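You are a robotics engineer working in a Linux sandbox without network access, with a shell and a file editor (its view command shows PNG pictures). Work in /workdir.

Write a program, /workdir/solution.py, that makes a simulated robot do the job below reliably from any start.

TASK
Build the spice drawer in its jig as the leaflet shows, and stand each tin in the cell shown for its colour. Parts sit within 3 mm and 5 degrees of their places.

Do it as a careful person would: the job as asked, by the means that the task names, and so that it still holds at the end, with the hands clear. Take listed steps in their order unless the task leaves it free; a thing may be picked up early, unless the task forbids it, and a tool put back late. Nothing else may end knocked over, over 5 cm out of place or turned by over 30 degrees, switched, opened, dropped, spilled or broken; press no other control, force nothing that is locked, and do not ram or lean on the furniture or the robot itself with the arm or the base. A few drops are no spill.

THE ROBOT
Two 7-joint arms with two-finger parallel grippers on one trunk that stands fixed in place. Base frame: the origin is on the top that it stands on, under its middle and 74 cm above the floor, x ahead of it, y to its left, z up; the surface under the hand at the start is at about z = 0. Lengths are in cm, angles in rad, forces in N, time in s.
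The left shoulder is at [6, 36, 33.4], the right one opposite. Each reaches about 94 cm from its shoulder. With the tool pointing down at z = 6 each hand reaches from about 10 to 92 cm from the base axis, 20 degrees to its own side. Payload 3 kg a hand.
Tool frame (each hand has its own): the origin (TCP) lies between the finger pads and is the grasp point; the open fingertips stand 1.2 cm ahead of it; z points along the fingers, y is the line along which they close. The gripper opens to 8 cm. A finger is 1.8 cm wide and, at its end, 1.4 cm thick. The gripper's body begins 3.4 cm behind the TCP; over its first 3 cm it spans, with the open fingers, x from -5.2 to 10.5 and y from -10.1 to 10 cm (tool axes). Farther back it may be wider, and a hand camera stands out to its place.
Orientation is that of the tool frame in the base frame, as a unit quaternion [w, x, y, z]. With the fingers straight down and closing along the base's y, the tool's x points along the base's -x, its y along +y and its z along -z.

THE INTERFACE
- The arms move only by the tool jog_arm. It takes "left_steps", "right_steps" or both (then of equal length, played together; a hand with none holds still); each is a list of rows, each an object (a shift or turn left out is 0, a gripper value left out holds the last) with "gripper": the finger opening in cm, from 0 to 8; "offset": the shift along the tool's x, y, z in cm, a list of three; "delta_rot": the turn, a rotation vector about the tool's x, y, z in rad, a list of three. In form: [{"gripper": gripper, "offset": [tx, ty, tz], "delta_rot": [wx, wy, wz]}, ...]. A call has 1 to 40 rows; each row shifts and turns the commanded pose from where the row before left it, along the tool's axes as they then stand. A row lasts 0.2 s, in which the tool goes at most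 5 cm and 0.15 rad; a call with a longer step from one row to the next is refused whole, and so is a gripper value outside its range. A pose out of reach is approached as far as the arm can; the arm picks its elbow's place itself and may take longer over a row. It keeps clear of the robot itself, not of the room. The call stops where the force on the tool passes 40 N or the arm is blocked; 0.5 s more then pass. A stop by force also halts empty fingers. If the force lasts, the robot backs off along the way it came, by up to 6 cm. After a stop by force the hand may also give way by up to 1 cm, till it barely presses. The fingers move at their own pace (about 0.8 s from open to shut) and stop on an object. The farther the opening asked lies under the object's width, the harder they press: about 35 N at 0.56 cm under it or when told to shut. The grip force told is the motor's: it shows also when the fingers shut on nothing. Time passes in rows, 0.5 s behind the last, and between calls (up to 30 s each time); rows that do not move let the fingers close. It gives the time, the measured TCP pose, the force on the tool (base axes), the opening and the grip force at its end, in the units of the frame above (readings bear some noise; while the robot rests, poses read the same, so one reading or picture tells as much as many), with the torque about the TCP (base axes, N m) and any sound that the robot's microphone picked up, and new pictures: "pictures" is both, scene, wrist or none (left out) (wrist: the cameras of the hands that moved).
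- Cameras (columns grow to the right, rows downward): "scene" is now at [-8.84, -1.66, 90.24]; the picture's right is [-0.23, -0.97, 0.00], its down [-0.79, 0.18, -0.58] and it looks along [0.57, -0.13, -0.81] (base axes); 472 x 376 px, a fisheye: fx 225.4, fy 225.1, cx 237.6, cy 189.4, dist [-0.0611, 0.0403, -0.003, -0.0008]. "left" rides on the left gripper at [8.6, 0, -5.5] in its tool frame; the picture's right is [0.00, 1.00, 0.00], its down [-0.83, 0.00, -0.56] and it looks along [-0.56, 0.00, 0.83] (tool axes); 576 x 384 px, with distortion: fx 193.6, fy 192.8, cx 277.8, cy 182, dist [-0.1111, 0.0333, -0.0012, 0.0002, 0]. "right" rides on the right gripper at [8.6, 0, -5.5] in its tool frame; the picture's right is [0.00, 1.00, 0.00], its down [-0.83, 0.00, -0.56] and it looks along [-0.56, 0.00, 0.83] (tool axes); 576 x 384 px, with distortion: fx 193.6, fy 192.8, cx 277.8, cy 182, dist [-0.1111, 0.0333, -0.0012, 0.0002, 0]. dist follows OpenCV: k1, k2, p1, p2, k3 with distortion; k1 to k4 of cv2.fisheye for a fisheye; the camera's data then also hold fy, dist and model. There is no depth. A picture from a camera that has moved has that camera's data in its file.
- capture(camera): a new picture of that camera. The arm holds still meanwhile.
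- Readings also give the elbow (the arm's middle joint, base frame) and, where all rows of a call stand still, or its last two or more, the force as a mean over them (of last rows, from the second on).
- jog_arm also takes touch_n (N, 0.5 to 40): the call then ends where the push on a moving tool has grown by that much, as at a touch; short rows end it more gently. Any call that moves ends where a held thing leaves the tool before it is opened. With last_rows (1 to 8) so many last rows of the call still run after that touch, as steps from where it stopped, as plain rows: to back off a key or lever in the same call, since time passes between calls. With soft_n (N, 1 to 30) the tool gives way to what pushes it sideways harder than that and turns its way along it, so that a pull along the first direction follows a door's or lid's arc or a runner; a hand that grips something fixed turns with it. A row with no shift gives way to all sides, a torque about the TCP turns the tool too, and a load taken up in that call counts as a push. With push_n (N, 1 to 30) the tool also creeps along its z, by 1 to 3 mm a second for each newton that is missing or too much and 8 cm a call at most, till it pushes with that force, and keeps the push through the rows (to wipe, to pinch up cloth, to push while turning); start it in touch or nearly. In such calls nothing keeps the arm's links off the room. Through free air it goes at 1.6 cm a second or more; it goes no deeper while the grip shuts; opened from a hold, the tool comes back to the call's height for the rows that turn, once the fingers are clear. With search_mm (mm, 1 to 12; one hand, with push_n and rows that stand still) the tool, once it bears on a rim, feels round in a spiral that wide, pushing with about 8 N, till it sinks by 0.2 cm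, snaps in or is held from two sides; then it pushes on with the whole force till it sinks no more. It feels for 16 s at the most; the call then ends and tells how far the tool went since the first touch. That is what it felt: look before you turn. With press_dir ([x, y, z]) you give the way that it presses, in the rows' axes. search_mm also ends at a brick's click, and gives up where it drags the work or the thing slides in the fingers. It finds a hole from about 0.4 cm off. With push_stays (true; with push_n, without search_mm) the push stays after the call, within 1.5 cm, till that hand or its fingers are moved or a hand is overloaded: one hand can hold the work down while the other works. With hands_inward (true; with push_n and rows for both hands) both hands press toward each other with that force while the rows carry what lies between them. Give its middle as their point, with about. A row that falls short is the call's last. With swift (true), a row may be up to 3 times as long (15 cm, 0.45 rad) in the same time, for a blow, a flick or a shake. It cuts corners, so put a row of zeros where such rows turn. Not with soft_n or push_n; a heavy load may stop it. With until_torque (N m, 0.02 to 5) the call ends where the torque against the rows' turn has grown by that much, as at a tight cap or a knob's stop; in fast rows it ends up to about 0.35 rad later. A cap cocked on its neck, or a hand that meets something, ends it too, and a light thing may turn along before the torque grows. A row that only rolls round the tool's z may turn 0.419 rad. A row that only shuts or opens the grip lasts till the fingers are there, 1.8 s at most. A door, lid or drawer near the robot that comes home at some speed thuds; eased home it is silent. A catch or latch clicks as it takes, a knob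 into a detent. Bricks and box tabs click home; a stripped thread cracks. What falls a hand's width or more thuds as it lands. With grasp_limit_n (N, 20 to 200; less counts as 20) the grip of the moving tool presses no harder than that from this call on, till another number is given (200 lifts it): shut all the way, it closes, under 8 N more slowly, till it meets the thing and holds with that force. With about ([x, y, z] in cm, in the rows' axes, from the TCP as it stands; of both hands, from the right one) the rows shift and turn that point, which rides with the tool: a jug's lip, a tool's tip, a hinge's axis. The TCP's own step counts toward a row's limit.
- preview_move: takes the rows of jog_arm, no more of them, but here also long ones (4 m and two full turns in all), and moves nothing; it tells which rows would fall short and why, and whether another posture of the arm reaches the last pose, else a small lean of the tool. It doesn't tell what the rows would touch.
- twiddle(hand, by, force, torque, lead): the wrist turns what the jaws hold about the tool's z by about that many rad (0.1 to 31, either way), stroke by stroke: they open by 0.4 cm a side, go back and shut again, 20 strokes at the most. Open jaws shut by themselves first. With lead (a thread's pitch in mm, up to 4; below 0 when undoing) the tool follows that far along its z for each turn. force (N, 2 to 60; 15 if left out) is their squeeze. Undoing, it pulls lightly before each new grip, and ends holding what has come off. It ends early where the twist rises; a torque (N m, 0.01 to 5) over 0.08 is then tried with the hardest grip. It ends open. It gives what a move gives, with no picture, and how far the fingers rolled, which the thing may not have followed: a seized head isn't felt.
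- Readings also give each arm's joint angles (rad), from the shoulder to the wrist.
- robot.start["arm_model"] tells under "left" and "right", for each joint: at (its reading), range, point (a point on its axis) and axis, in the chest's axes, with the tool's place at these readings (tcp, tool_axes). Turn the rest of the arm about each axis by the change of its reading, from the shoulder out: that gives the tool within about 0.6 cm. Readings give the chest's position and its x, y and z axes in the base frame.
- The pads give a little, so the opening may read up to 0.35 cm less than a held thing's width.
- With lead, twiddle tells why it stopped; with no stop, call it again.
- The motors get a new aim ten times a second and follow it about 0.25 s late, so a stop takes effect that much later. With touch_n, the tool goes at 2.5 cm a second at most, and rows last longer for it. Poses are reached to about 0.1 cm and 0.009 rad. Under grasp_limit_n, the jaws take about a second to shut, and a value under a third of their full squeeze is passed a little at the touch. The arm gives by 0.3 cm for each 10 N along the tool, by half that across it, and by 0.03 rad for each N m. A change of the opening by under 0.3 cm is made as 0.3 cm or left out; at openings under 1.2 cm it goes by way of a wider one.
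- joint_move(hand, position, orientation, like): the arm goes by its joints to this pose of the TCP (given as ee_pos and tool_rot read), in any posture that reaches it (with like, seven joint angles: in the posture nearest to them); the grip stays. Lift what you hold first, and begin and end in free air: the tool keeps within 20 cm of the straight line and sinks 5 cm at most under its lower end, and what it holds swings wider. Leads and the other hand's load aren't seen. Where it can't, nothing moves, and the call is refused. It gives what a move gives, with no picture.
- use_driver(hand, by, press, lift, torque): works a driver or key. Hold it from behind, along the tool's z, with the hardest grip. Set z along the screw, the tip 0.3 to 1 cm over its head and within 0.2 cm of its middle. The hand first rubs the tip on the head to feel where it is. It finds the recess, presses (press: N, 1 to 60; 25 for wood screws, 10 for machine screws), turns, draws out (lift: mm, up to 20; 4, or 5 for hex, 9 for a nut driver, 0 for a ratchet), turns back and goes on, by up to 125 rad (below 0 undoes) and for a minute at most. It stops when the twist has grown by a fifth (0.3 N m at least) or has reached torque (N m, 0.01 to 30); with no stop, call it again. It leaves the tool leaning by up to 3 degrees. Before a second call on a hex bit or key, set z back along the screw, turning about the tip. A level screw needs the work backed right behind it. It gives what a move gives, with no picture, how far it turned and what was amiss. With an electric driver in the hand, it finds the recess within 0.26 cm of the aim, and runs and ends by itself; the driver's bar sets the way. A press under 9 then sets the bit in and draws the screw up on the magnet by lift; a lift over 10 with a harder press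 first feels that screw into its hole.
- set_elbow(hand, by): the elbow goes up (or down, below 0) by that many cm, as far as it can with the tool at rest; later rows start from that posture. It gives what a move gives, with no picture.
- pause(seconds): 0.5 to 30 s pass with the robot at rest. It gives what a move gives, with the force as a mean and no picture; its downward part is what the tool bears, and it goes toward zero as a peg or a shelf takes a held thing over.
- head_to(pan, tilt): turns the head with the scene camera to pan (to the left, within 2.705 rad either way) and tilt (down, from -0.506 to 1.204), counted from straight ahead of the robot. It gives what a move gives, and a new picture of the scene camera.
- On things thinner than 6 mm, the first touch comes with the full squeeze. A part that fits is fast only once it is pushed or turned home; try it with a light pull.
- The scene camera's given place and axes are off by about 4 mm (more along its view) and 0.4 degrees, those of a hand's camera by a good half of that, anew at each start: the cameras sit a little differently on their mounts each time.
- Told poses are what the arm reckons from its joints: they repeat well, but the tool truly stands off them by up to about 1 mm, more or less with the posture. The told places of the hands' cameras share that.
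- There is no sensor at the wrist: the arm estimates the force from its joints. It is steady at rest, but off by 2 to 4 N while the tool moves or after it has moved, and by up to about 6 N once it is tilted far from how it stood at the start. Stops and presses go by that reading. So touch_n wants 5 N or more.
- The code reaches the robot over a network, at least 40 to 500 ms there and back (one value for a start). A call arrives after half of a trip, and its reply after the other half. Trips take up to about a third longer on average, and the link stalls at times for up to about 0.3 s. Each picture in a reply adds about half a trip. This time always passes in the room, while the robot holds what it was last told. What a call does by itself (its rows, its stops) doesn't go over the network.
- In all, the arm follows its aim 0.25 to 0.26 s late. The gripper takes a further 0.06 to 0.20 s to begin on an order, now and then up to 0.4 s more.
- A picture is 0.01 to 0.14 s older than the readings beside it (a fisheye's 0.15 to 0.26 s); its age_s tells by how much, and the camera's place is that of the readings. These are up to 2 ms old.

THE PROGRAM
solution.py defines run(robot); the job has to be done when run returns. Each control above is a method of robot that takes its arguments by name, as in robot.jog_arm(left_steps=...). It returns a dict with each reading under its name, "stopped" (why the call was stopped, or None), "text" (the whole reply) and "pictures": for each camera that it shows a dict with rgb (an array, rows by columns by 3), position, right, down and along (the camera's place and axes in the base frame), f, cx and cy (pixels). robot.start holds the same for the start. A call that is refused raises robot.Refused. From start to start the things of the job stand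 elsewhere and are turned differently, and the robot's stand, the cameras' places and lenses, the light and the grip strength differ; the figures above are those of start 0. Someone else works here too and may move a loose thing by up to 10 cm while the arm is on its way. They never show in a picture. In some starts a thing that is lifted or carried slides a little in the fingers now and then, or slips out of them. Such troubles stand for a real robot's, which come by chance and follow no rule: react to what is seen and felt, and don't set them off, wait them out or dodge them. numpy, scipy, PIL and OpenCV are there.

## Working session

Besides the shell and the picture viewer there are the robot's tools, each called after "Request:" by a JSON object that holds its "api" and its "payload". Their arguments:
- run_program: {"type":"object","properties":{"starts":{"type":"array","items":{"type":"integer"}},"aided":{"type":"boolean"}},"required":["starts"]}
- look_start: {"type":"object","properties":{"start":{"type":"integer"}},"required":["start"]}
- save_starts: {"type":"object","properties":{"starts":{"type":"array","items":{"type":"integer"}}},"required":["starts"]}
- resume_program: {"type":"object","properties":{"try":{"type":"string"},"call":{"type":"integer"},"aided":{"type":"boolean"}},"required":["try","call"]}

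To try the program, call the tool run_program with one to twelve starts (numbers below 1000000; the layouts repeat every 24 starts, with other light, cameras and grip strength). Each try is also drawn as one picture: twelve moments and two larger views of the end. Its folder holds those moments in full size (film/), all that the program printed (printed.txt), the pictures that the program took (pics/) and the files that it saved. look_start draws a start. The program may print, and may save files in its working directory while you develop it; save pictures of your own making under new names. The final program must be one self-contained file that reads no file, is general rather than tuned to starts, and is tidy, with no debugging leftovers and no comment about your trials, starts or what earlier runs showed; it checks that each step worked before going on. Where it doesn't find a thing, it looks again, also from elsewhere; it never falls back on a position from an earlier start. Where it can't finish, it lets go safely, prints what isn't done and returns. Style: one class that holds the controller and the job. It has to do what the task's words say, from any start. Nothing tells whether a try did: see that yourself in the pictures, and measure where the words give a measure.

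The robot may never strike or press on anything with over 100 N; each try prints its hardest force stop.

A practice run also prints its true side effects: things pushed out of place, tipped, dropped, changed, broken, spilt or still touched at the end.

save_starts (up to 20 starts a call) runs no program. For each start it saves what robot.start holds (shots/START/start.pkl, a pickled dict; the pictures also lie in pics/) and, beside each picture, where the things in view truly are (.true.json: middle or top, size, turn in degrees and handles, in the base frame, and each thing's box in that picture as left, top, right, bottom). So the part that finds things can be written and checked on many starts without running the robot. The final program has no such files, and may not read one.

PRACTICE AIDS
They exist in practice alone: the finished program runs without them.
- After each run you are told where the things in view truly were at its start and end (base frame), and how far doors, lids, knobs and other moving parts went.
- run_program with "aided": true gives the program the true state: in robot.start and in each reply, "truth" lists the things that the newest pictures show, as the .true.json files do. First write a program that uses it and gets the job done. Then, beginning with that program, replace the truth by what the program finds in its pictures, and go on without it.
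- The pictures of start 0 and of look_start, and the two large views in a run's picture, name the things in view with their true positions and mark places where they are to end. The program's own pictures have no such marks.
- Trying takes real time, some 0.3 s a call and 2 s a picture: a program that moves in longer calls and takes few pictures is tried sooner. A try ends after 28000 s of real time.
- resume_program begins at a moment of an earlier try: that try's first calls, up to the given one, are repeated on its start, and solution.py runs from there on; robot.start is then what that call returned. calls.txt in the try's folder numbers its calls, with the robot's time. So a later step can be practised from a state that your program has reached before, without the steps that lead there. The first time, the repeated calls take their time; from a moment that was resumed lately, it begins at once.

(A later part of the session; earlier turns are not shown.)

Request:
{"api": "run_program", "payload": {"starts": [153,154,155,156,157,158,159,160,161,162,163,164]}}

```text
start 153: the program ran to its end; ended at 914 s after 568 calls; force stops 0; side effects: none; picture: runs/068_start153/film.png
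truly, at the start (base frame, cm): drawer side middle [37.1, 23.5, 3.2], turned 0.0 degrees; drawer side middle [37.1, 27.2, 3.2], turned 0.0 degrees; drawer back middle [37.5, 30.9, 3.2], turned 0.0 degrees; long divider middle [37.5, 34.6, 2.4], turned 0.0 degrees; long divider middle [37.5, 38.3, 2.4], turned 0.0 degrees; short divider middle [29.0, 42.0, 2.4], turned 0.0 degrees; short divider middle [29.0, 45.7, 2.4], turned 0.0 degrees; short divider middle [45.9, 42.0, 2.4], turned 0.0 degrees; short divider middle [45.9, 45.7, 2.4], turned 0.0 degrees; paprika tin middle [21.8, -43.1, 3.5], turned 75.0 degrees; sage tin middle [38.8, -44.0, 3.5], turned 175.0 degrees; turmeric tin middle [11.9, -2.2, 3.5], turned -164.0 degrees; pepper tin middle [36.3, -22.7, 3.5], turned 73.0 degrees; mace tin middle [51.9, -41.9, 3.5], turned 167.0 degrees; juniper tin middle [56.6, -24.2, 3.5], turned 125.0 degrees; salt tin middle [16.4, -25.1, 3.5], turned 135.0 degrees
truly, at the end (base frame, cm): drawer side middle [39.5, 17.3, 3.4], turned 0.0 degrees; drawer side middle [39.5, -13.3, 3.4], turned 0.0 degrees; drawer back middle [47.5, 1.9, 3.4], turned -90.0 degrees; long divider middle [41.2, 1.9, 2.6], turned -90.0 degrees; long divider middle [35.2, 1.9, 2.6], turned -90.0 degrees; short divider middle [40.6, 4.9, 2.6], turned 0.0 degrees; short divider middle [40.6, 10.9, 2.6], turned 0.0 degrees; short divider middle [40.6, -7.1, 2.6], turned 0.0 degrees; short divider middle [40.6, -1.1, 2.6], turned 0.0 degrees; paprika tin middle [44.2, 14.0, 4.3], turned -146.0 degrees; sage tin middle [44.2, 7.8, 4.3], turned -131.0 degrees; turmeric tin middle [44.2, 2.0, 4.3], turned -115.0 degrees; pepper tin middle [44.2, -4.2, 4.3], turned 93.0 degrees; mace tin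 middle [44.1, -10.1, 4.3], turned -154.0 degrees; juniper tin middle [38.2, 13.8, 4.3], turned 175.0 degrees; salt tin middle [38.4, 8.1, 4.3], turned -36.0 degrees
END|9|10|cpu 123|

start 154: the program ran to its end; ended at 1533 s after 830 calls; force stops 0; side effects: none; picture: runs/068_start154/film.png
truly, at the start (base frame, cm): drawer side middle [37.1, 28.5, 3.2], turned 0.0 degrees; drawer side middle [37.1, 32.2, 3.2], turned 0.0 degrees; drawer back middle [37.5, 35.9, 3.2], turned 0.0 degrees; long divider middle [37.5, 39.6, 2.4], turned 0.0 degrees; long divider middle [37.5, 43.3, 2.4], turned 0.0 degrees; short divider middle [29.0, 47.0, 2.4], turned 0.0 degrees; short divider middle [29.0, 50.7, 2.4], turned 0.0 degrees; short divider middle [45.9, 47.0, 2.4], turned 0.0 degrees; short divider middle [45.9, 50.7, 2.4], turned 0.0 degrees; paprika tin middle [16.7, -5.0, 3.5], turned 65.0 degrees; sage tin middle [32.8, -18.0, 3.5], turned 70.0 degrees; turmeric tin middle [28.6, -28.0, 3.5], turned 130.0 degrees; pepper tin middle [54.1, -35.3, 3.5], turned 65.0 degrees; mace tin middle [40.3, -25.3, 3.5], turned -84.0 degrees; juniper tin middle [53.7, -25.1, 3.5], turned -30.0 degrees; salt tin middle [18.5, 9.1, 3.5], turned 61.0 degrees
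truly, at the end (base frame, cm): drawer side middle [39.6, 22.3, 3.4], turned 0.0 degrees; drawer side middle [39.6, -8.3, 3.4], turned 0.0 degrees; drawer back middle [47.6, 6.9, 3.4], turned -90.0 degrees; long divider middle [41.3, 6.9, 2.6], turned -90.0 degrees; long divider middle [35.3, 6.9, 2.6], turned -90.0 degrees; short divider middle [40.7, 9.9, 2.6], turned 0.0 degrees; short divider middle [40.7, 15.9, 2.6], turned 0.0 degrees; short divider middle [40.7, -2.1, 2.6], turned 0.0 degrees; short divider middle [40.7, 3.9, 2.6], turned 0.0 degrees; paprika tin middle [44.3, 19.0, 4.3], turned 96.0 degrees; sage tin middle [44.3, 13.0, 4.3], turned 101.0 degrees; turmeric tin middle [44.2, 7.1, 4.3], turned 176.0 degrees; pepper tin middle [44.3, 0.9, 4.3], turned 105.0 degrees; mace tin middle [44.2, -5.0, 4.3], turned -62.0 degrees; juniper tin middle [38.4, 19.0, 4.3], turned 57.0 degrees; salt tin middle [38.2, 13.0, 4.3], turned 51.0 degrees
END|9|10|cpu 236||#234 short 1 does not go into its slo|#343 short 3 does not go into its slo|#433 short 4 has slipped out of the f|#550 tin 3 has slipped out of the fin|#655 tin 6 has slipped out of the fin|#745 tin 8 has slipped out of the fin

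start 155: the program ran to its end; ended at 970 s after 584 calls; force stops 0; side effects: none; picture: runs/068_start155/film.png
truly, at the start (base frame, cm): drawer side middle [37.1, 38.5, 3.2], turned 0.0 degrees; drawer side middle [37.1, 42.2, 3.2], turned 0.0 degrees; drawer back middle [37.5, 45.9, 3.2], turned 0.0 degrees; long divider middle [37.5, 49.6, 2.4], turned 0.0 degrees; long divider middle [37.5, 53.3, 2.4], turned 0.0 degrees; short divider middle [29.0, 57.0, 2.4], turned 0.0 degrees; short divider middle [29.0, 60.7, 2.4], turned 0.0 degrees; short divider middle [45.9, 57.0, 2.4], turned 0.0 degrees; short divider middle [45.9, 60.7, 2.4], turned 0.0 degrees; paprika tin middle [12.4, 10.4, 3.5], turned 30.0 degrees; sage tin middle [48.4, -22.2, 3.5], turned -117.0 degrees; turmeric tin middle [13.0, -0.3, 3.5], turned -130.0 degrees; pepper tin middle [38.1, -9.9, 3.5], turned -149.0 degrees; mace tin middle [35.6, -17.9, 3.5], turned 109.0 degrees; juniper tin middle [42.3, -35.9, 3.5], turned -142.0 degrees; salt tin middle [26.4, -17.0, 3.5], turned -161.0 degrees
truly, at the end (base frame, cm): drawer side middle [39.7, 32.3, 3.4], turned 0.0 degrees; drawer side middle [39.7, 1.7, 3.4], turned 0.0 degrees; drawer back middle [47.7, 17.0, 3.4], turned -90.0 degrees; long divider middle [41.4, 16.9, 2.6], turned -90.0 degrees; long divider middle [35.3, 16.9, 2.6], turned -90.0 degrees; short divider middle [40.8, 19.9, 2.6], turned 0.0 degrees; short divider middle [40.8, 25.9, 2.6], turned 0.0 degrees; short divider middle [40.8, 8.0, 2.6], turned 0.0 degrees; short divider middle [40.8, 13.9, 2.6], turned 0.0 degrees; paprika tin middle [44.1, 29.0, 4.3], turned -60.0 degrees; sage tin middle [44.3, 22.8, 4.3], turned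 -77.0 degrees; turmeric tin middle [44.3, 17.0, 4.3], turned -70.0 degrees; pepper tin middle [44.3, 10.9, 4.3], turned -142.0 degrees; mace tin middle [44.2, 4.9, 4.3], turned 131.0 degrees; juniper tin middle [38.3, 28.9, 4.3], turned -61.0 degrees; salt tin middle [38.3, 23.1, 4.3], turned 139.0 degrees
END|9|10|cpu 123||#392 tin 4 is not where it was

start 156: the program ran to its end; ended at 911 s after 571 calls; force stops 0; side effects: none; picture: runs/068_start156/film.png
truly, at the start (base frame, cm): drawer side middle [37.1, 28.5, 3.2], turned 0.0 degrees; drawer side middle [37.1, 32.2, 3.2], turned 0.0 degrees; drawer back middle [37.5, 35.9, 3.2], turned 0.0 degrees; long divider middle [37.5, 39.6, 2.4], turned 0.0 degrees; long divider middle [37.5, 43.3, 2.4], turned 0.0 degrees; short divider middle [29.0, 47.0, 2.4], turned 0.0 degrees; short divider middle [29.0, 50.7, 2.4], turned 0.0 degrees; short divider middle [45.9, 47.0, 2.4], turned 0.0 degrees; short divider middle [45.9, 50.7, 2.4], turned 0.0 degrees; paprika tin middle [16.1, -22.3, 3.5], turned -163.0 degrees; sage tin middle [42.1, -40.0, 3.5], turned -134.0 degrees; turmeric tin middle [19.5, 18.4, 3.5], turned 59.0 degrees; pepper tin middle [16.6, -12.7, 3.5], turned 171.0 degrees; mace tin middle [32.7, -34.7, 3.5], turned -99.0 degrees; juniper tin middle [41.5, -19.4, 3.5], turned 114.0 degrees; salt tin middle [50.7, -25.0, 3.5], turned -130.0 degrees
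truly, at the end (base frame, cm): drawer side middle [39.5, 22.3, 3.4], turned 0.0 degrees; drawer side middle [39.5, -8.4, 3.4], turned 0.0 degrees; drawer back middle [47.5, 6.9, 3.4], turned -90.0 degrees; long divider middle [41.2, 6.9, 2.6], turned -90.0 degrees; long divider middle [35.2, 6.8, 2.6], turned -90.0 degrees; short divider middle [40.6, 9.9, 2.6], turned 0.0 degrees; short divider middle [40.6, 15.9, 2.6], turned 0.0 degrees; short divider middle [40.6, -2.1, 2.6], turned 0.0 degrees; short divider middle [40.6, 3.9, 2.6], turned 0.0 degrees; paprika tin middle [44.1, 19.2, 4.3], turned -104.0 degrees; sage tin middle [44.1, 13.0, 4.3], turned -73.0 degrees; turmeric tin middle [44.2, 6.9, 4.3], turned 139.0 degrees; pepper tin middle [44.1, 0.9, 4.3], turned 170.0 degrees; mace tin middle [44.2, -5.1, 4.3], turned -40.0 degrees; juniper tin middle [38.0, 18.8, 4.3], turned 154.0 degrees; salt tin middle [38.1, 12.8, 4.3], turned -79.0 degrees
END|9|10|cpu 112|

start 157: the program ran to its end; ended at 1156 s after 584 calls; force stops 0; side effects: none; picture: runs/068_start157/film.png
truly, at the start (base frame, cm): drawer side middle [37.1, 18.5, 3.2], turned 0.0 degrees; drawer side middle [37.1, 22.2, 3.2], turned 0.0 degrees; drawer back middle [37.5, 25.9, 3.2], turned 0.0 degrees; long divider middle [37.5, 29.6, 2.4], turned 0.0 degrees; long divider middle [37.5, 33.3, 2.4], turned 0.0 degrees; short divider middle [29.0, 37.0, 2.4], turned 0.0 degrees; short divider middle [29.0, 40.7, 2.4], turned 0.0 degrees; short divider middle [45.9, 37.0, 2.4], turned 0.0 degrees; short divider middle [45.9, 40.7, 2.4], turned 0.0 degrees; paprika tin middle [20.0, -35.8, 3.5], turned -86.0 degrees; sage tin middle [35.4, -37.7,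 3.5], turned 59.0 degrees; turmeric tin middle [14.6, 4.8, 3.5], turned 145.0 degrees; pepper tin middle [62.3, -43.7, 3.5], turned -58.0 degrees; mace tin middle [33.2, -26.6, 3.5], turned -36.0 degrees; juniper tin middle [45.2, -26.7, 3.5], turned -141.0 degrees; salt tin middle [21.4, -26.7, 3.5], turned -1.0 degrees
truly, at the end (base frame, cm): drawer side middle [39.6, 12.3, 3.4], turned 0.0 degrees; drawer side middle [39.5, -18.3, 3.4], turned 0.0 degrees; drawer back middle [47.6, -3.1, 3.4], turned -90.0 degrees; long divider middle [41.2, -3.0, 2.6], turned -90.0 degrees; long divider middle [35.2, -3.0, 2.6], turned -90.0 degrees; short divider middle [40.7, 0.0, 2.6], turned 0.0 degrees; short divider middle [40.7, 5.9, 2.6], turned 0.0 degrees; short divider middle [40.6, -12.0, 2.6], turned 0.0 degrees; short divider middle [40.6, -6.0, 2.6], turned 0.0 degrees; paprika tin middle [44.2, 9.1, 4.3], turned 32.0 degrees; sage tin middle [44.3, 3.0, 4.3], turned 100.0 degrees; turmeric tin middle [44.3, -3.0, 4.3], turned 146.0 degrees; pepper tin middle [44.3, -9.1, 4.3], turned -19.0 degrees; mace tin middle [44.2, -15.1, 4.3], turned -17.0 degrees; juniper tin middle [38.3, 9.0, 4.3], turned -92.0 degrees; salt tin middle [38.3, 3.0, 4.3], turned 49.0 degrees
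END|9|10|cpu 108|

start 158: the program ran to its end; ended at 905 s after 561 calls; force stops 0; side effects: none; picture: runs/068_start158/film.png
truly, at the start (base frame, cm): drawer side middle [37.1, 18.5, 3.2], turned 0.0 degrees; drawer side middle [37.1, 22.2, 3.2], turned 0.0 degrees; drawer back middle [37.5, 25.9, 3.2], turned 0.0 degrees; long divider middle [37.5, 29.6, 2.4], turned 0.0 degrees; long divider middle [37.5, 33.3, 2.4], turned 0.0 degrees; short divider middle [29.0, 37.0, 2.4], turned 0.0 degrees; short divider middle [29.0, 40.7, 2.4], turned 0.0 degrees; short divider middle [45.9, 37.0, 2.4], turned 0.0 degrees; short divider middle [45.9, 40.7, 2.4], turned 0.0 degrees; paprika tin middle [44.3, -50.6, 3.5], turned 136.0 degrees; sage tin middle [57.0, -29.0, 3.5], turned -116.0 degrees; pepper tin middle [35.3, -49.4, 3.5], turned -137.0 degrees; mace tin middle [35.4, -26.6, 3.5], turned -92.0 degrees; juniper tin middle [43.3, -29.1, 3.5], turned -40.0 degrees; salt tin middle [39.0, -38.7, 3.5], turned -51.0 degrees; cloves tin middle [27.6, -32.6, 3.5], turned -155.0 degrees
truly, at the end (base frame, cm): drawer side middle [39.5, 12.3, 3.4], turned 0.0 degrees; drawer side middle [39.5, -18.3, 3.4], turned 0.0 degrees; drawer back middle [47.5, -3.1, 3.4], turned -90.0 degrees; long divider middle [41.2, -3.1, 2.6], turned -90.0 degrees; long divider middle [35.2, -3.1, 2.6], turned -90.0 degrees; short divider middle [40.6, -0.1, 2.6], turned 0.0 degrees; short divider middle [40.6, 5.9, 2.6], turned 0.0 degrees; short divider middle [40.6, -12.1, 2.6], turned 0.0 degrees; short divider middle [40.6, -6.1, 2.6], turned 0.0 degrees; paprika tin middle [44.1, 9.0, 4.3], turned -154.0 degrees; sage tin middle [44.1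, 2.9, 4.3], turned -86.0 degrees; turmeric tin middle [44.3, -3.2, 4.3], turned 101.0 degrees; pepper tin middle [44.2, -9.1, 4.3], turned -78.0 degrees; mace tin middle [44.1, -15.1, 4.3], turned -82.0 degrees; juniper tin middle [38.2, 9.0, 4.3], turned 0.0 degrees; salt tin middle [38.2, 3.0, 4.3], turned 8.0 degrees
END|9|10|cpu 115|

start 159: the program ran to its end; ended at 926 s after 553 calls; force stops 0; side effects: none; picture: runs/068_start159/film.png
truly, at the start (base frame, cm): drawer side middle [37.1, 18.5, 3.2], turned 0.0 degrees; drawer side middle [37.1, 22.2, 3.2], turned 0.0 degrees; drawer back middle [37.5, 25.9, 3.2], turned 0.0 degrees; long divider middle [37.5, 29.6, 2.4], turned 0.0 degrees; long divider middle [37.5, 33.3, 2.4], turned 0.0 degrees; short divider middle [29.0, 37.0, 2.4], turned 0.0 degrees; short divider middle [29.0, 40.7, 2.4], turned 0.0 degrees; short divider middle [45.9, 37.0, 2.4], turned 0.0 degrees; short divider middle [45.9, 40.7, 2.4], turned 0.0 degrees; paprika tin middle [70.4, -31.9, 3.5], turned -84.0 degrees; sage tin middle [20.2, -41.3, 3.5], turned -125.0 degrees; turmeric tin middle [21.4, -26.7, 3.5], turned -114.0 degrees; pepper tin middle [31.6, -40.3, 3.5], turned -141.0 degrees; mace tin middle [29.6, -53.1, 3.5], turned 39.0 degrees; juniper tin middle [33.1, -31.5, 3.5], turned -68.0 degrees; salt tin middle [19.1, -2.2, 3.5], turned -162.0 degrees
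truly, at the end (base frame, cm): drawer side middle [39.5, 12.3, 3.4], turned 0.0 degrees; drawer side middle [39.6, -18.3, 3.4], turned 0.0 degrees; drawer back middle [47.5, -3.1, 3.4], turned -90.0 degrees; long divider middle [41.2, -3.1, 2.6], turned -90.0 degrees; long divider middle [35.2, -3.1, 2.6], turned -90.0 degrees; short divider middle [40.6, 0.0, 2.6], turned 0.0 degrees; short divider middle [40.6, 5.9, 2.6], turned 0.0 degrees; short divider middle [40.7, -12.0, 2.6], turned 0.0 degrees; short divider middle [40.6, -6.0, 2.6], turned 0.0 degrees; paprika tin middle [44.2, 9.0, 4.3], turned -84.0 degrees; sage tin middle [44.3, 2.8, 4.3], turned 77.0 degrees; turmeric tin middle [44.2, -3.1, 4.3], turned 6.0 degrees; pepper tin middle [44.2, -9.0, 4.3], turned -81.0 degrees; mace tin middle [44.2, -15.1, 4.3], turned 109.0 degrees; juniper tin middle [38.1, 8.9, 4.3], turned 2.0 degrees; salt tin middle [38.2, 2.8, 4.3], turned 179.0 degrees
END|9|10|cpu 109|

start 160: the program ran to its end; ended at 1088 s after 609 calls; force stops 0; side effects: none; picture: runs/068_start160/film.png
truly, at the start (base frame, cm): drawer side middle [37.1, 18.5, 3.2], turned 0.0 degrees; drawer side middle [37.1, 22.2, 3.2], turned 0.0 degrees; drawer back middle [37.5, 25.9, 3.2], turned 0.0 degrees; long divider middle [37.5, 29.6, 2.4], turned 0.0 degrees; long divider middle [37.5, 33.3, 2.4], turned 0.0 degrees; short divider middle [29.0, 37.0, 2.4], turned 0.0 degrees; short divider middle [29.0, 40.7, 2.4], turned 0.0 degrees; short divider middle [45.9, 37.0, 2.4], turned 0.0 degrees; short divider middle [45.9, 40.7, 2.4], turned 0.0 degrees; paprika tin middle [37.6, -48.7, 3.5], turned -133.0 degrees; sage tin middle [22.7, -41.1, 3.5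], turned 32.0 degrees; turmeric tin middle [17.0, -18.1, 3.5], turned -160.0 degrees; pepper tin middle [25.7, -26.8, 3.5], turned 94.0 degrees; mace tin middle [36.7, -31.8, 3.5], turned -95.0 degrees; juniper tin middle [44.7, -38.7, 3.5], turned 124.0 degrees; salt tin middle [20.3, -1.8, 3.5], turned -4.0 degrees
truly, at the end (base frame, cm): drawer side middle [39.6, 12.3, 3.4], turned 0.0 degrees; drawer side middle [39.5, -18.3, 3.4], turned 0.0 degrees; drawer back middle [47.5, -3.0, 3.4], turned -90.0 degrees; long divider middle [41.2, -3.0, 2.6], turned -90.0 degrees; long divider middle [35.2, -2.9, 2.6], turned -90.0 degrees; short divider middle [40.6, 0.0, 2.6], turned -1.0 degrees; short divider middle [40.6, 6.1, 2.6], turned -1.0 degrees; short divider middle [40.6, -12.0, 2.6], turned -1.0 degrees; short divider middle [40.6, -6.0, 2.6], turned -1.0 degrees; paprika tin middle [44.2, 9.0, 4.3], turned -63.0 degrees; sage tin middle [44.4, 2.9, 4.3], turned -158.0 degrees; turmeric tin middle [44.2, -2.9, 4.3], turned -129.0 degrees; pepper tin middle [44.2, -8.9, 4.3], turned 164.0 degrees; mace tin middle [44.1, -15.0, 4.3], turned -72.0 degrees; juniper tin middle [38.1, 9.1, 4.3], turned -176.0 degrees; salt tin middle [38.2, 3.2, 4.3], turned -53.0 degrees
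END|9|10|cpu 139||#162 rear long does not go into its s|#190 rear long has slipped out of the

start 161: the program ran to its end; ended at 1198 s after 704 calls; force stops 0; side effects: none; picture: runs/068_start161/film.png
truly, at the start (base frame, cm): drawer side middle [32.1, 18.5, 3.2], turned 0.0 degrees; drawer side middle [32.1, 22.2, 3.2], turned 0.0 degrees; drawer back middle [32.5, 25.9, 3.2], turned 0.0 degrees; long divider middle [32.5, 29.6, 2.4], turned 0.0 degrees; long divider middle [32.5, 33.3, 2.4], turned 0.0 degrees; short divider middle [24.0, 37.0, 2.4], turned 0.0 degrees; short divider middle [24.0, 40.7, 2.4], turned 0.0 degrees; short divider middle [40.9, 37.0, 2.4], turned 0.0 degrees; short divider middle [40.9, 40.7, 2.4], turned 0.0 degrees; paprika tin middle [0.3, -11.2, 3.5], turned -141.0 degrees; sage tin middle [22.8, -46.7, 3.5], turned 21.0 degrees; turmeric tin middle [11.3, -20.9, 3.5], turned -67.0 degrees; pepper tin middle [22.7, -28.5, 3.5], turned 65.0 degrees; mace tin middle [36.5, -28.7, 3.5], turned 117.0 degrees; juniper tin middle [52.1, -39.7, 3.5], turned -81.0 degrees; salt tin middle [40.3, -40.9, 3.5], turned 142.0 degrees
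truly, at the end (base frame, cm): drawer side middle [34.5, 12.2, 3.4], turned 0.0 degrees; drawer side middle [34.7, -18.4, 3.4], turned 0.0 degrees; drawer back middle [42.6, -3.1, 3.4], turned -90.0 degrees; long divider middle [36.2, -3.1, 2.6], turned -90.0 degrees; long divider middle [30.3, -3.1, 2.6], turned -90.0 degrees; short divider middle [35.7, -0.1, 2.6], turned 0.0 degrees; short divider middle [35.7, 5.9, 2.6], turned 0.0 degrees; short divider middle [35.7, -12.1, 2.6], turned 0.0 degrees; short divider middle [35.7, -6.1, 2.6], turned 0.0 degrees; paprika tin middle [39.2, 8.9, 4.3], turned -171.0 degrees; sage tin middle [39.1, 2.9, 4.3], turned -139.0 degrees; turmeric tin middle [39.3, -3.1, 4.3], turned 23.0 degrees; pepper tin middle [39.3, -9.1, 4.3], turned -105.0 degrees; mace tin middle [39.2, -15.0, 4.3], turned 138.0 degrees; juniper tin middle [33.2, 9.0, 4.3], turned -11.0 degrees; salt tin middle [33.2, 2.9, 4.3], turned -158.0 degrees
END|9|10|cpu 115||#233 front long does not go into its |#449 right hand does not get to its g

start 162: the program ran to its end; ended at 1003 s after 576 calls; force stops 1, the hardest at 40 N; side effects: none; picture: runs/068_start162/film.png
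truly, at the start (base frame, cm): drawer side middle [37.1, 28.5, 3.2], turned 0.0 degrees; drawer side middle [37.1, 32.2, 3.2], turned 0.0 degrees; drawer back middle [37.5, 35.9, 3.2], turned 0.0 degrees; long divider middle [37.5, 39.6, 2.4], turned 0.0 degrees; long divider middle [37.5, 43.3, 2.4], turned 0.0 degrees; short divider middle [29.0, 47.0, 2.4], turned 0.0 degrees; short divider middle [29.0, 50.7, 2.4], turned 0.0 degrees; short divider middle [45.9, 47.0, 2.4], turned 0.0 degrees; short divider middle [45.9, 50.7, 2.4], turned 0.0 degrees; paprika tin middle [49.1, -28.1, 3.5], turned -127.0 degrees; sage tin middle [52.3, -40.3, 3.5], turned 95.0 degrees; turmeric tin middle [32.8, -39.8, 3.5], turned 105.0 degrees; pepper tin middle [26.3, -15.6, 3.5], turned -135.0 degrees; mace tin middle [14.2, -1.1, 3.5], turned 166.0 degrees; juniper tin middle [40.2, -39.2, 3.5], turned 115.0 degrees; salt tin middle [42.4, -15.5, 3.5], turned 52.0 degrees
truly, at the end (base frame, cm): drawer side middle [39.5, 22.3, 3.4], turned 0.0 degrees; drawer side middle [39.5, -8.3, 3.4], turned 0.0 degrees; drawer back middle [47.5, 6.9, 3.4], turned -90.0 degrees; long divider middle [41.2, 6.9, 2.6], turned -90.0 degrees; long divider middle [35.2, 6.9, 2.6], turned -90.0 degrees; short divider middle [40.6, 9.9, 2.6], turned 0.0 degrees; short divider middle [40.6, 15.9, 2.6], turned 0.0 degrees; short divider middle [40.6, -2.1, 2.6], turned 0.0 degrees; short divider middle [40.6, 3.9, 2.6], turned 0.0 degrees; paprika tin middle [44.2, 19.0, 4.3], turned -87.0 degrees; sage tin middle [44.2, 12.8, 4.3], turned 155.0 degrees; turmeric tin middle [44.2, 7.0, 4.3], turned -175.0 degrees; pepper tin middle [44.1, 1.0, 4.3], turned -104.0 degrees; mace tin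 middle [44.1, -5.0, 4.3], turned 125.0 degrees; juniper tin middle [38.2, 19.3, 4.3], turned -175.0 degrees; salt tin middle [38.2, 13.0, 4.3], turned 82.0 degrees
END|9|10|cpu 113|

start 163: the program ran to its end; ended at 945 s after 576 calls; force stops 0; side effects: none; picture: runs/068_start163/film.png
truly, at the start (base frame, cm): drawer side middle [37.1, 18.5, 3.2], turned 0.0 degrees; drawer side middle [37.1, 22.2, 3.2], turned 0.0 degrees; drawer back middle [37.5, 25.9, 3.2], turned 0.0 degrees; long divider middle [37.5, 29.6, 2.4], turned 0.0 degrees; long divider middle [37.5, 33.3, 2.4], turned 0.0 degrees; short divider middle [29.0, 37.0, 2.4], turned 0.0 degrees; short divider middle [29.0, 40.7, 2.4], turned 0.0 degrees; short divider middle [45.9, 37.0, 2.4], turned 0.0 degrees; short divider middle [45.9, 40.7, 2.4], turned 0.0 degrees; paprika tin middle [34.0, -43.1, 3.5], turned -149.0 degrees; sage tin middle [43.6, -49.2, 3.5], turned 54.0 degrees; turmeric tin middle [10.0, -10.1, 3.5], turned 9.0 degrees; pepper tin middle [40.7, -31.9, 3.5], turned 23.0 degrees; juniper tin middle [52.4, -42.9, 3.5], turned 35.0 degrees; salt tin middle [30.5, -25.2, 3.5], turned 4.0 degrees; cloves tin middle [19.7, -21.7, 3.5], turned 159.0 degrees
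truly, at the end (base frame, cm): drawer side middle [39.7, 12.3, 3.4], turned 0.0 degrees; drawer side middle [39.5, -18.3, 3.4], turned 0.0 degrees; drawer back middle [47.6, -3.1, 3.4], turned -90.0 degrees; long divider middle [41.2, -3.1, 2.6], turned -90.0 degrees; long divider middle [35.2, -3.1, 2.6], turned -90.0 degrees; short divider middle [40.7, -0.1, 2.6], turned 0.0 degrees; short divider middle [40.7, 5.9, 2.6], turned 0.0 degrees; short divider middle [40.6, -12.0, 2.6], turned 0.0 degrees; short divider middle [40.6, -6.0, 2.6], turned 0.0 degrees; paprika tin middle [44.2, 9.0, 4.3], turned -81.0 degrees; sage tin middle [44.2, 3.0, 4.3], turned 114.0 degrees; turmeric tin middle [44.2, -3.0, 4.3], turned -111.0 degrees; pepper tin middle [44.1, -9.0, 4.3], turned 43.0 degrees; mace tin middle [44.1, -14.9, 4.3], turned -41.0 degrees; juniper tin middle [38.2, 9.0, 4.3], turned 95.0 degrees; salt tin middle [38.2, 3.0, 4.3], turned 25.0 degrees
END|9|10|cpu 118||#508 tin 10 has slipped out of the fi

start 164: the program ran to its end; ended at 1430 s after 814 calls; force stops 1, the hardest at 40 N; side effects: none; picture: runs/068_start164/film.png
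truly, at the start (base frame, cm): drawer side middle [37.1, 28.5, 3.2], turned 0.0 degrees; drawer side middle [37.1, 32.2, 3.2], turned 0.0 degrees; drawer back middle [37.5, 35.9, 3.2], turned 0.0 degrees; long divider middle [37.5, 39.6, 2.4], turned 0.0 degrees; long divider middle [37.5, 43.3, 2.4], turned 0.0 degrees; short divider middle [29.0, 47.0, 2.4], turned 0.0 degrees; short divider middle [29.0, 50.7, 2.4], turned 0.0 degrees; short divider middle [45.9, 47.0, 2.4], turned 0.0 degrees; short divider middle [45.9, 50.7, 2.4], turned 0.0 degrees; paprika tin middle [9.6, -17.4, 3.5], turned 109.0 degrees; sage tin middle [37.0, -27.9, 3.5], turned -96.0 degrees; turmeric tin middle [27.3, -18.9, 3.5], turned -109.0 degrees; pepper tin middle [35.0, -16.2, 3.5], turned 92.0 degrees; mace tin middle [50.9, -25.0, 3.5], turned 64.0 degrees; juniper tin middle [42.7, -17.3, 3.5], turned 132.0 degrees; salt tin middle [17.6, -23.9, 3.5], turned -104.0 degrees
truly, at the end (base frame, cm): drawer side middle [39.7, 22.3, 3.4], turned 0.0 degrees; drawer side middle [39.7, -8.4, 3.4], turned 0.0 degrees; drawer back middle [47.7, 6.9, 3.4], turned -90.0 degrees; long divider middle [41.4, 7.0, 2.6], turned -90.0 degrees; long divider middle [35.4, 7.1, 2.6], turned -90.0 degrees; short divider middle [38.4, 10.0, 4.4], turned -1.0 degrees; short divider middle [29.0, 50.7, 2.4], turned 0.0 degrees; short divider middle [40.8, -2.0, 2.6], turned -1.0 degrees; short divider middle [40.8, 4.0, 2.6], turned -1.0 degrees; paprika tin middle [9.6, -17.4, 3.5], turned 109.0 degrees; sage tin middle [37.0, -27.9, 3.5], turned -96.0 degrees; turmeric tin middle [27.3, -18.9, 3.5], turned -109.0 degrees; pepper tin middle [35.0, -16.2, 3.5], turned 92.0 degrees; mace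 tin middle [50.9, -25.0, 3.5], turned 64.0 degrees; juniper tin middle [42.7, -17.3, 3.5], turned 132.0 degrees; salt tin middle [17.6, -23.9, 3.5], turned -104.0 degrees
END|7|0|cpu 162||#139 back has slipped out of the fing|#222 rear long does not go into its s|#381 short 3 does not go into its slo|#400 short 3 does not go into its lan|#459 short 3 does not go into its slo|#509 short 3 does not go into its slo|#560 short 3 does not go into its slo|#600 short 3 does not go into its slo|#642 short 3 does not go into its slo|#683 short 3 does not go into its slo|#729 short 3 does not go into its slo|#769 short 3 does not go into its slo
```

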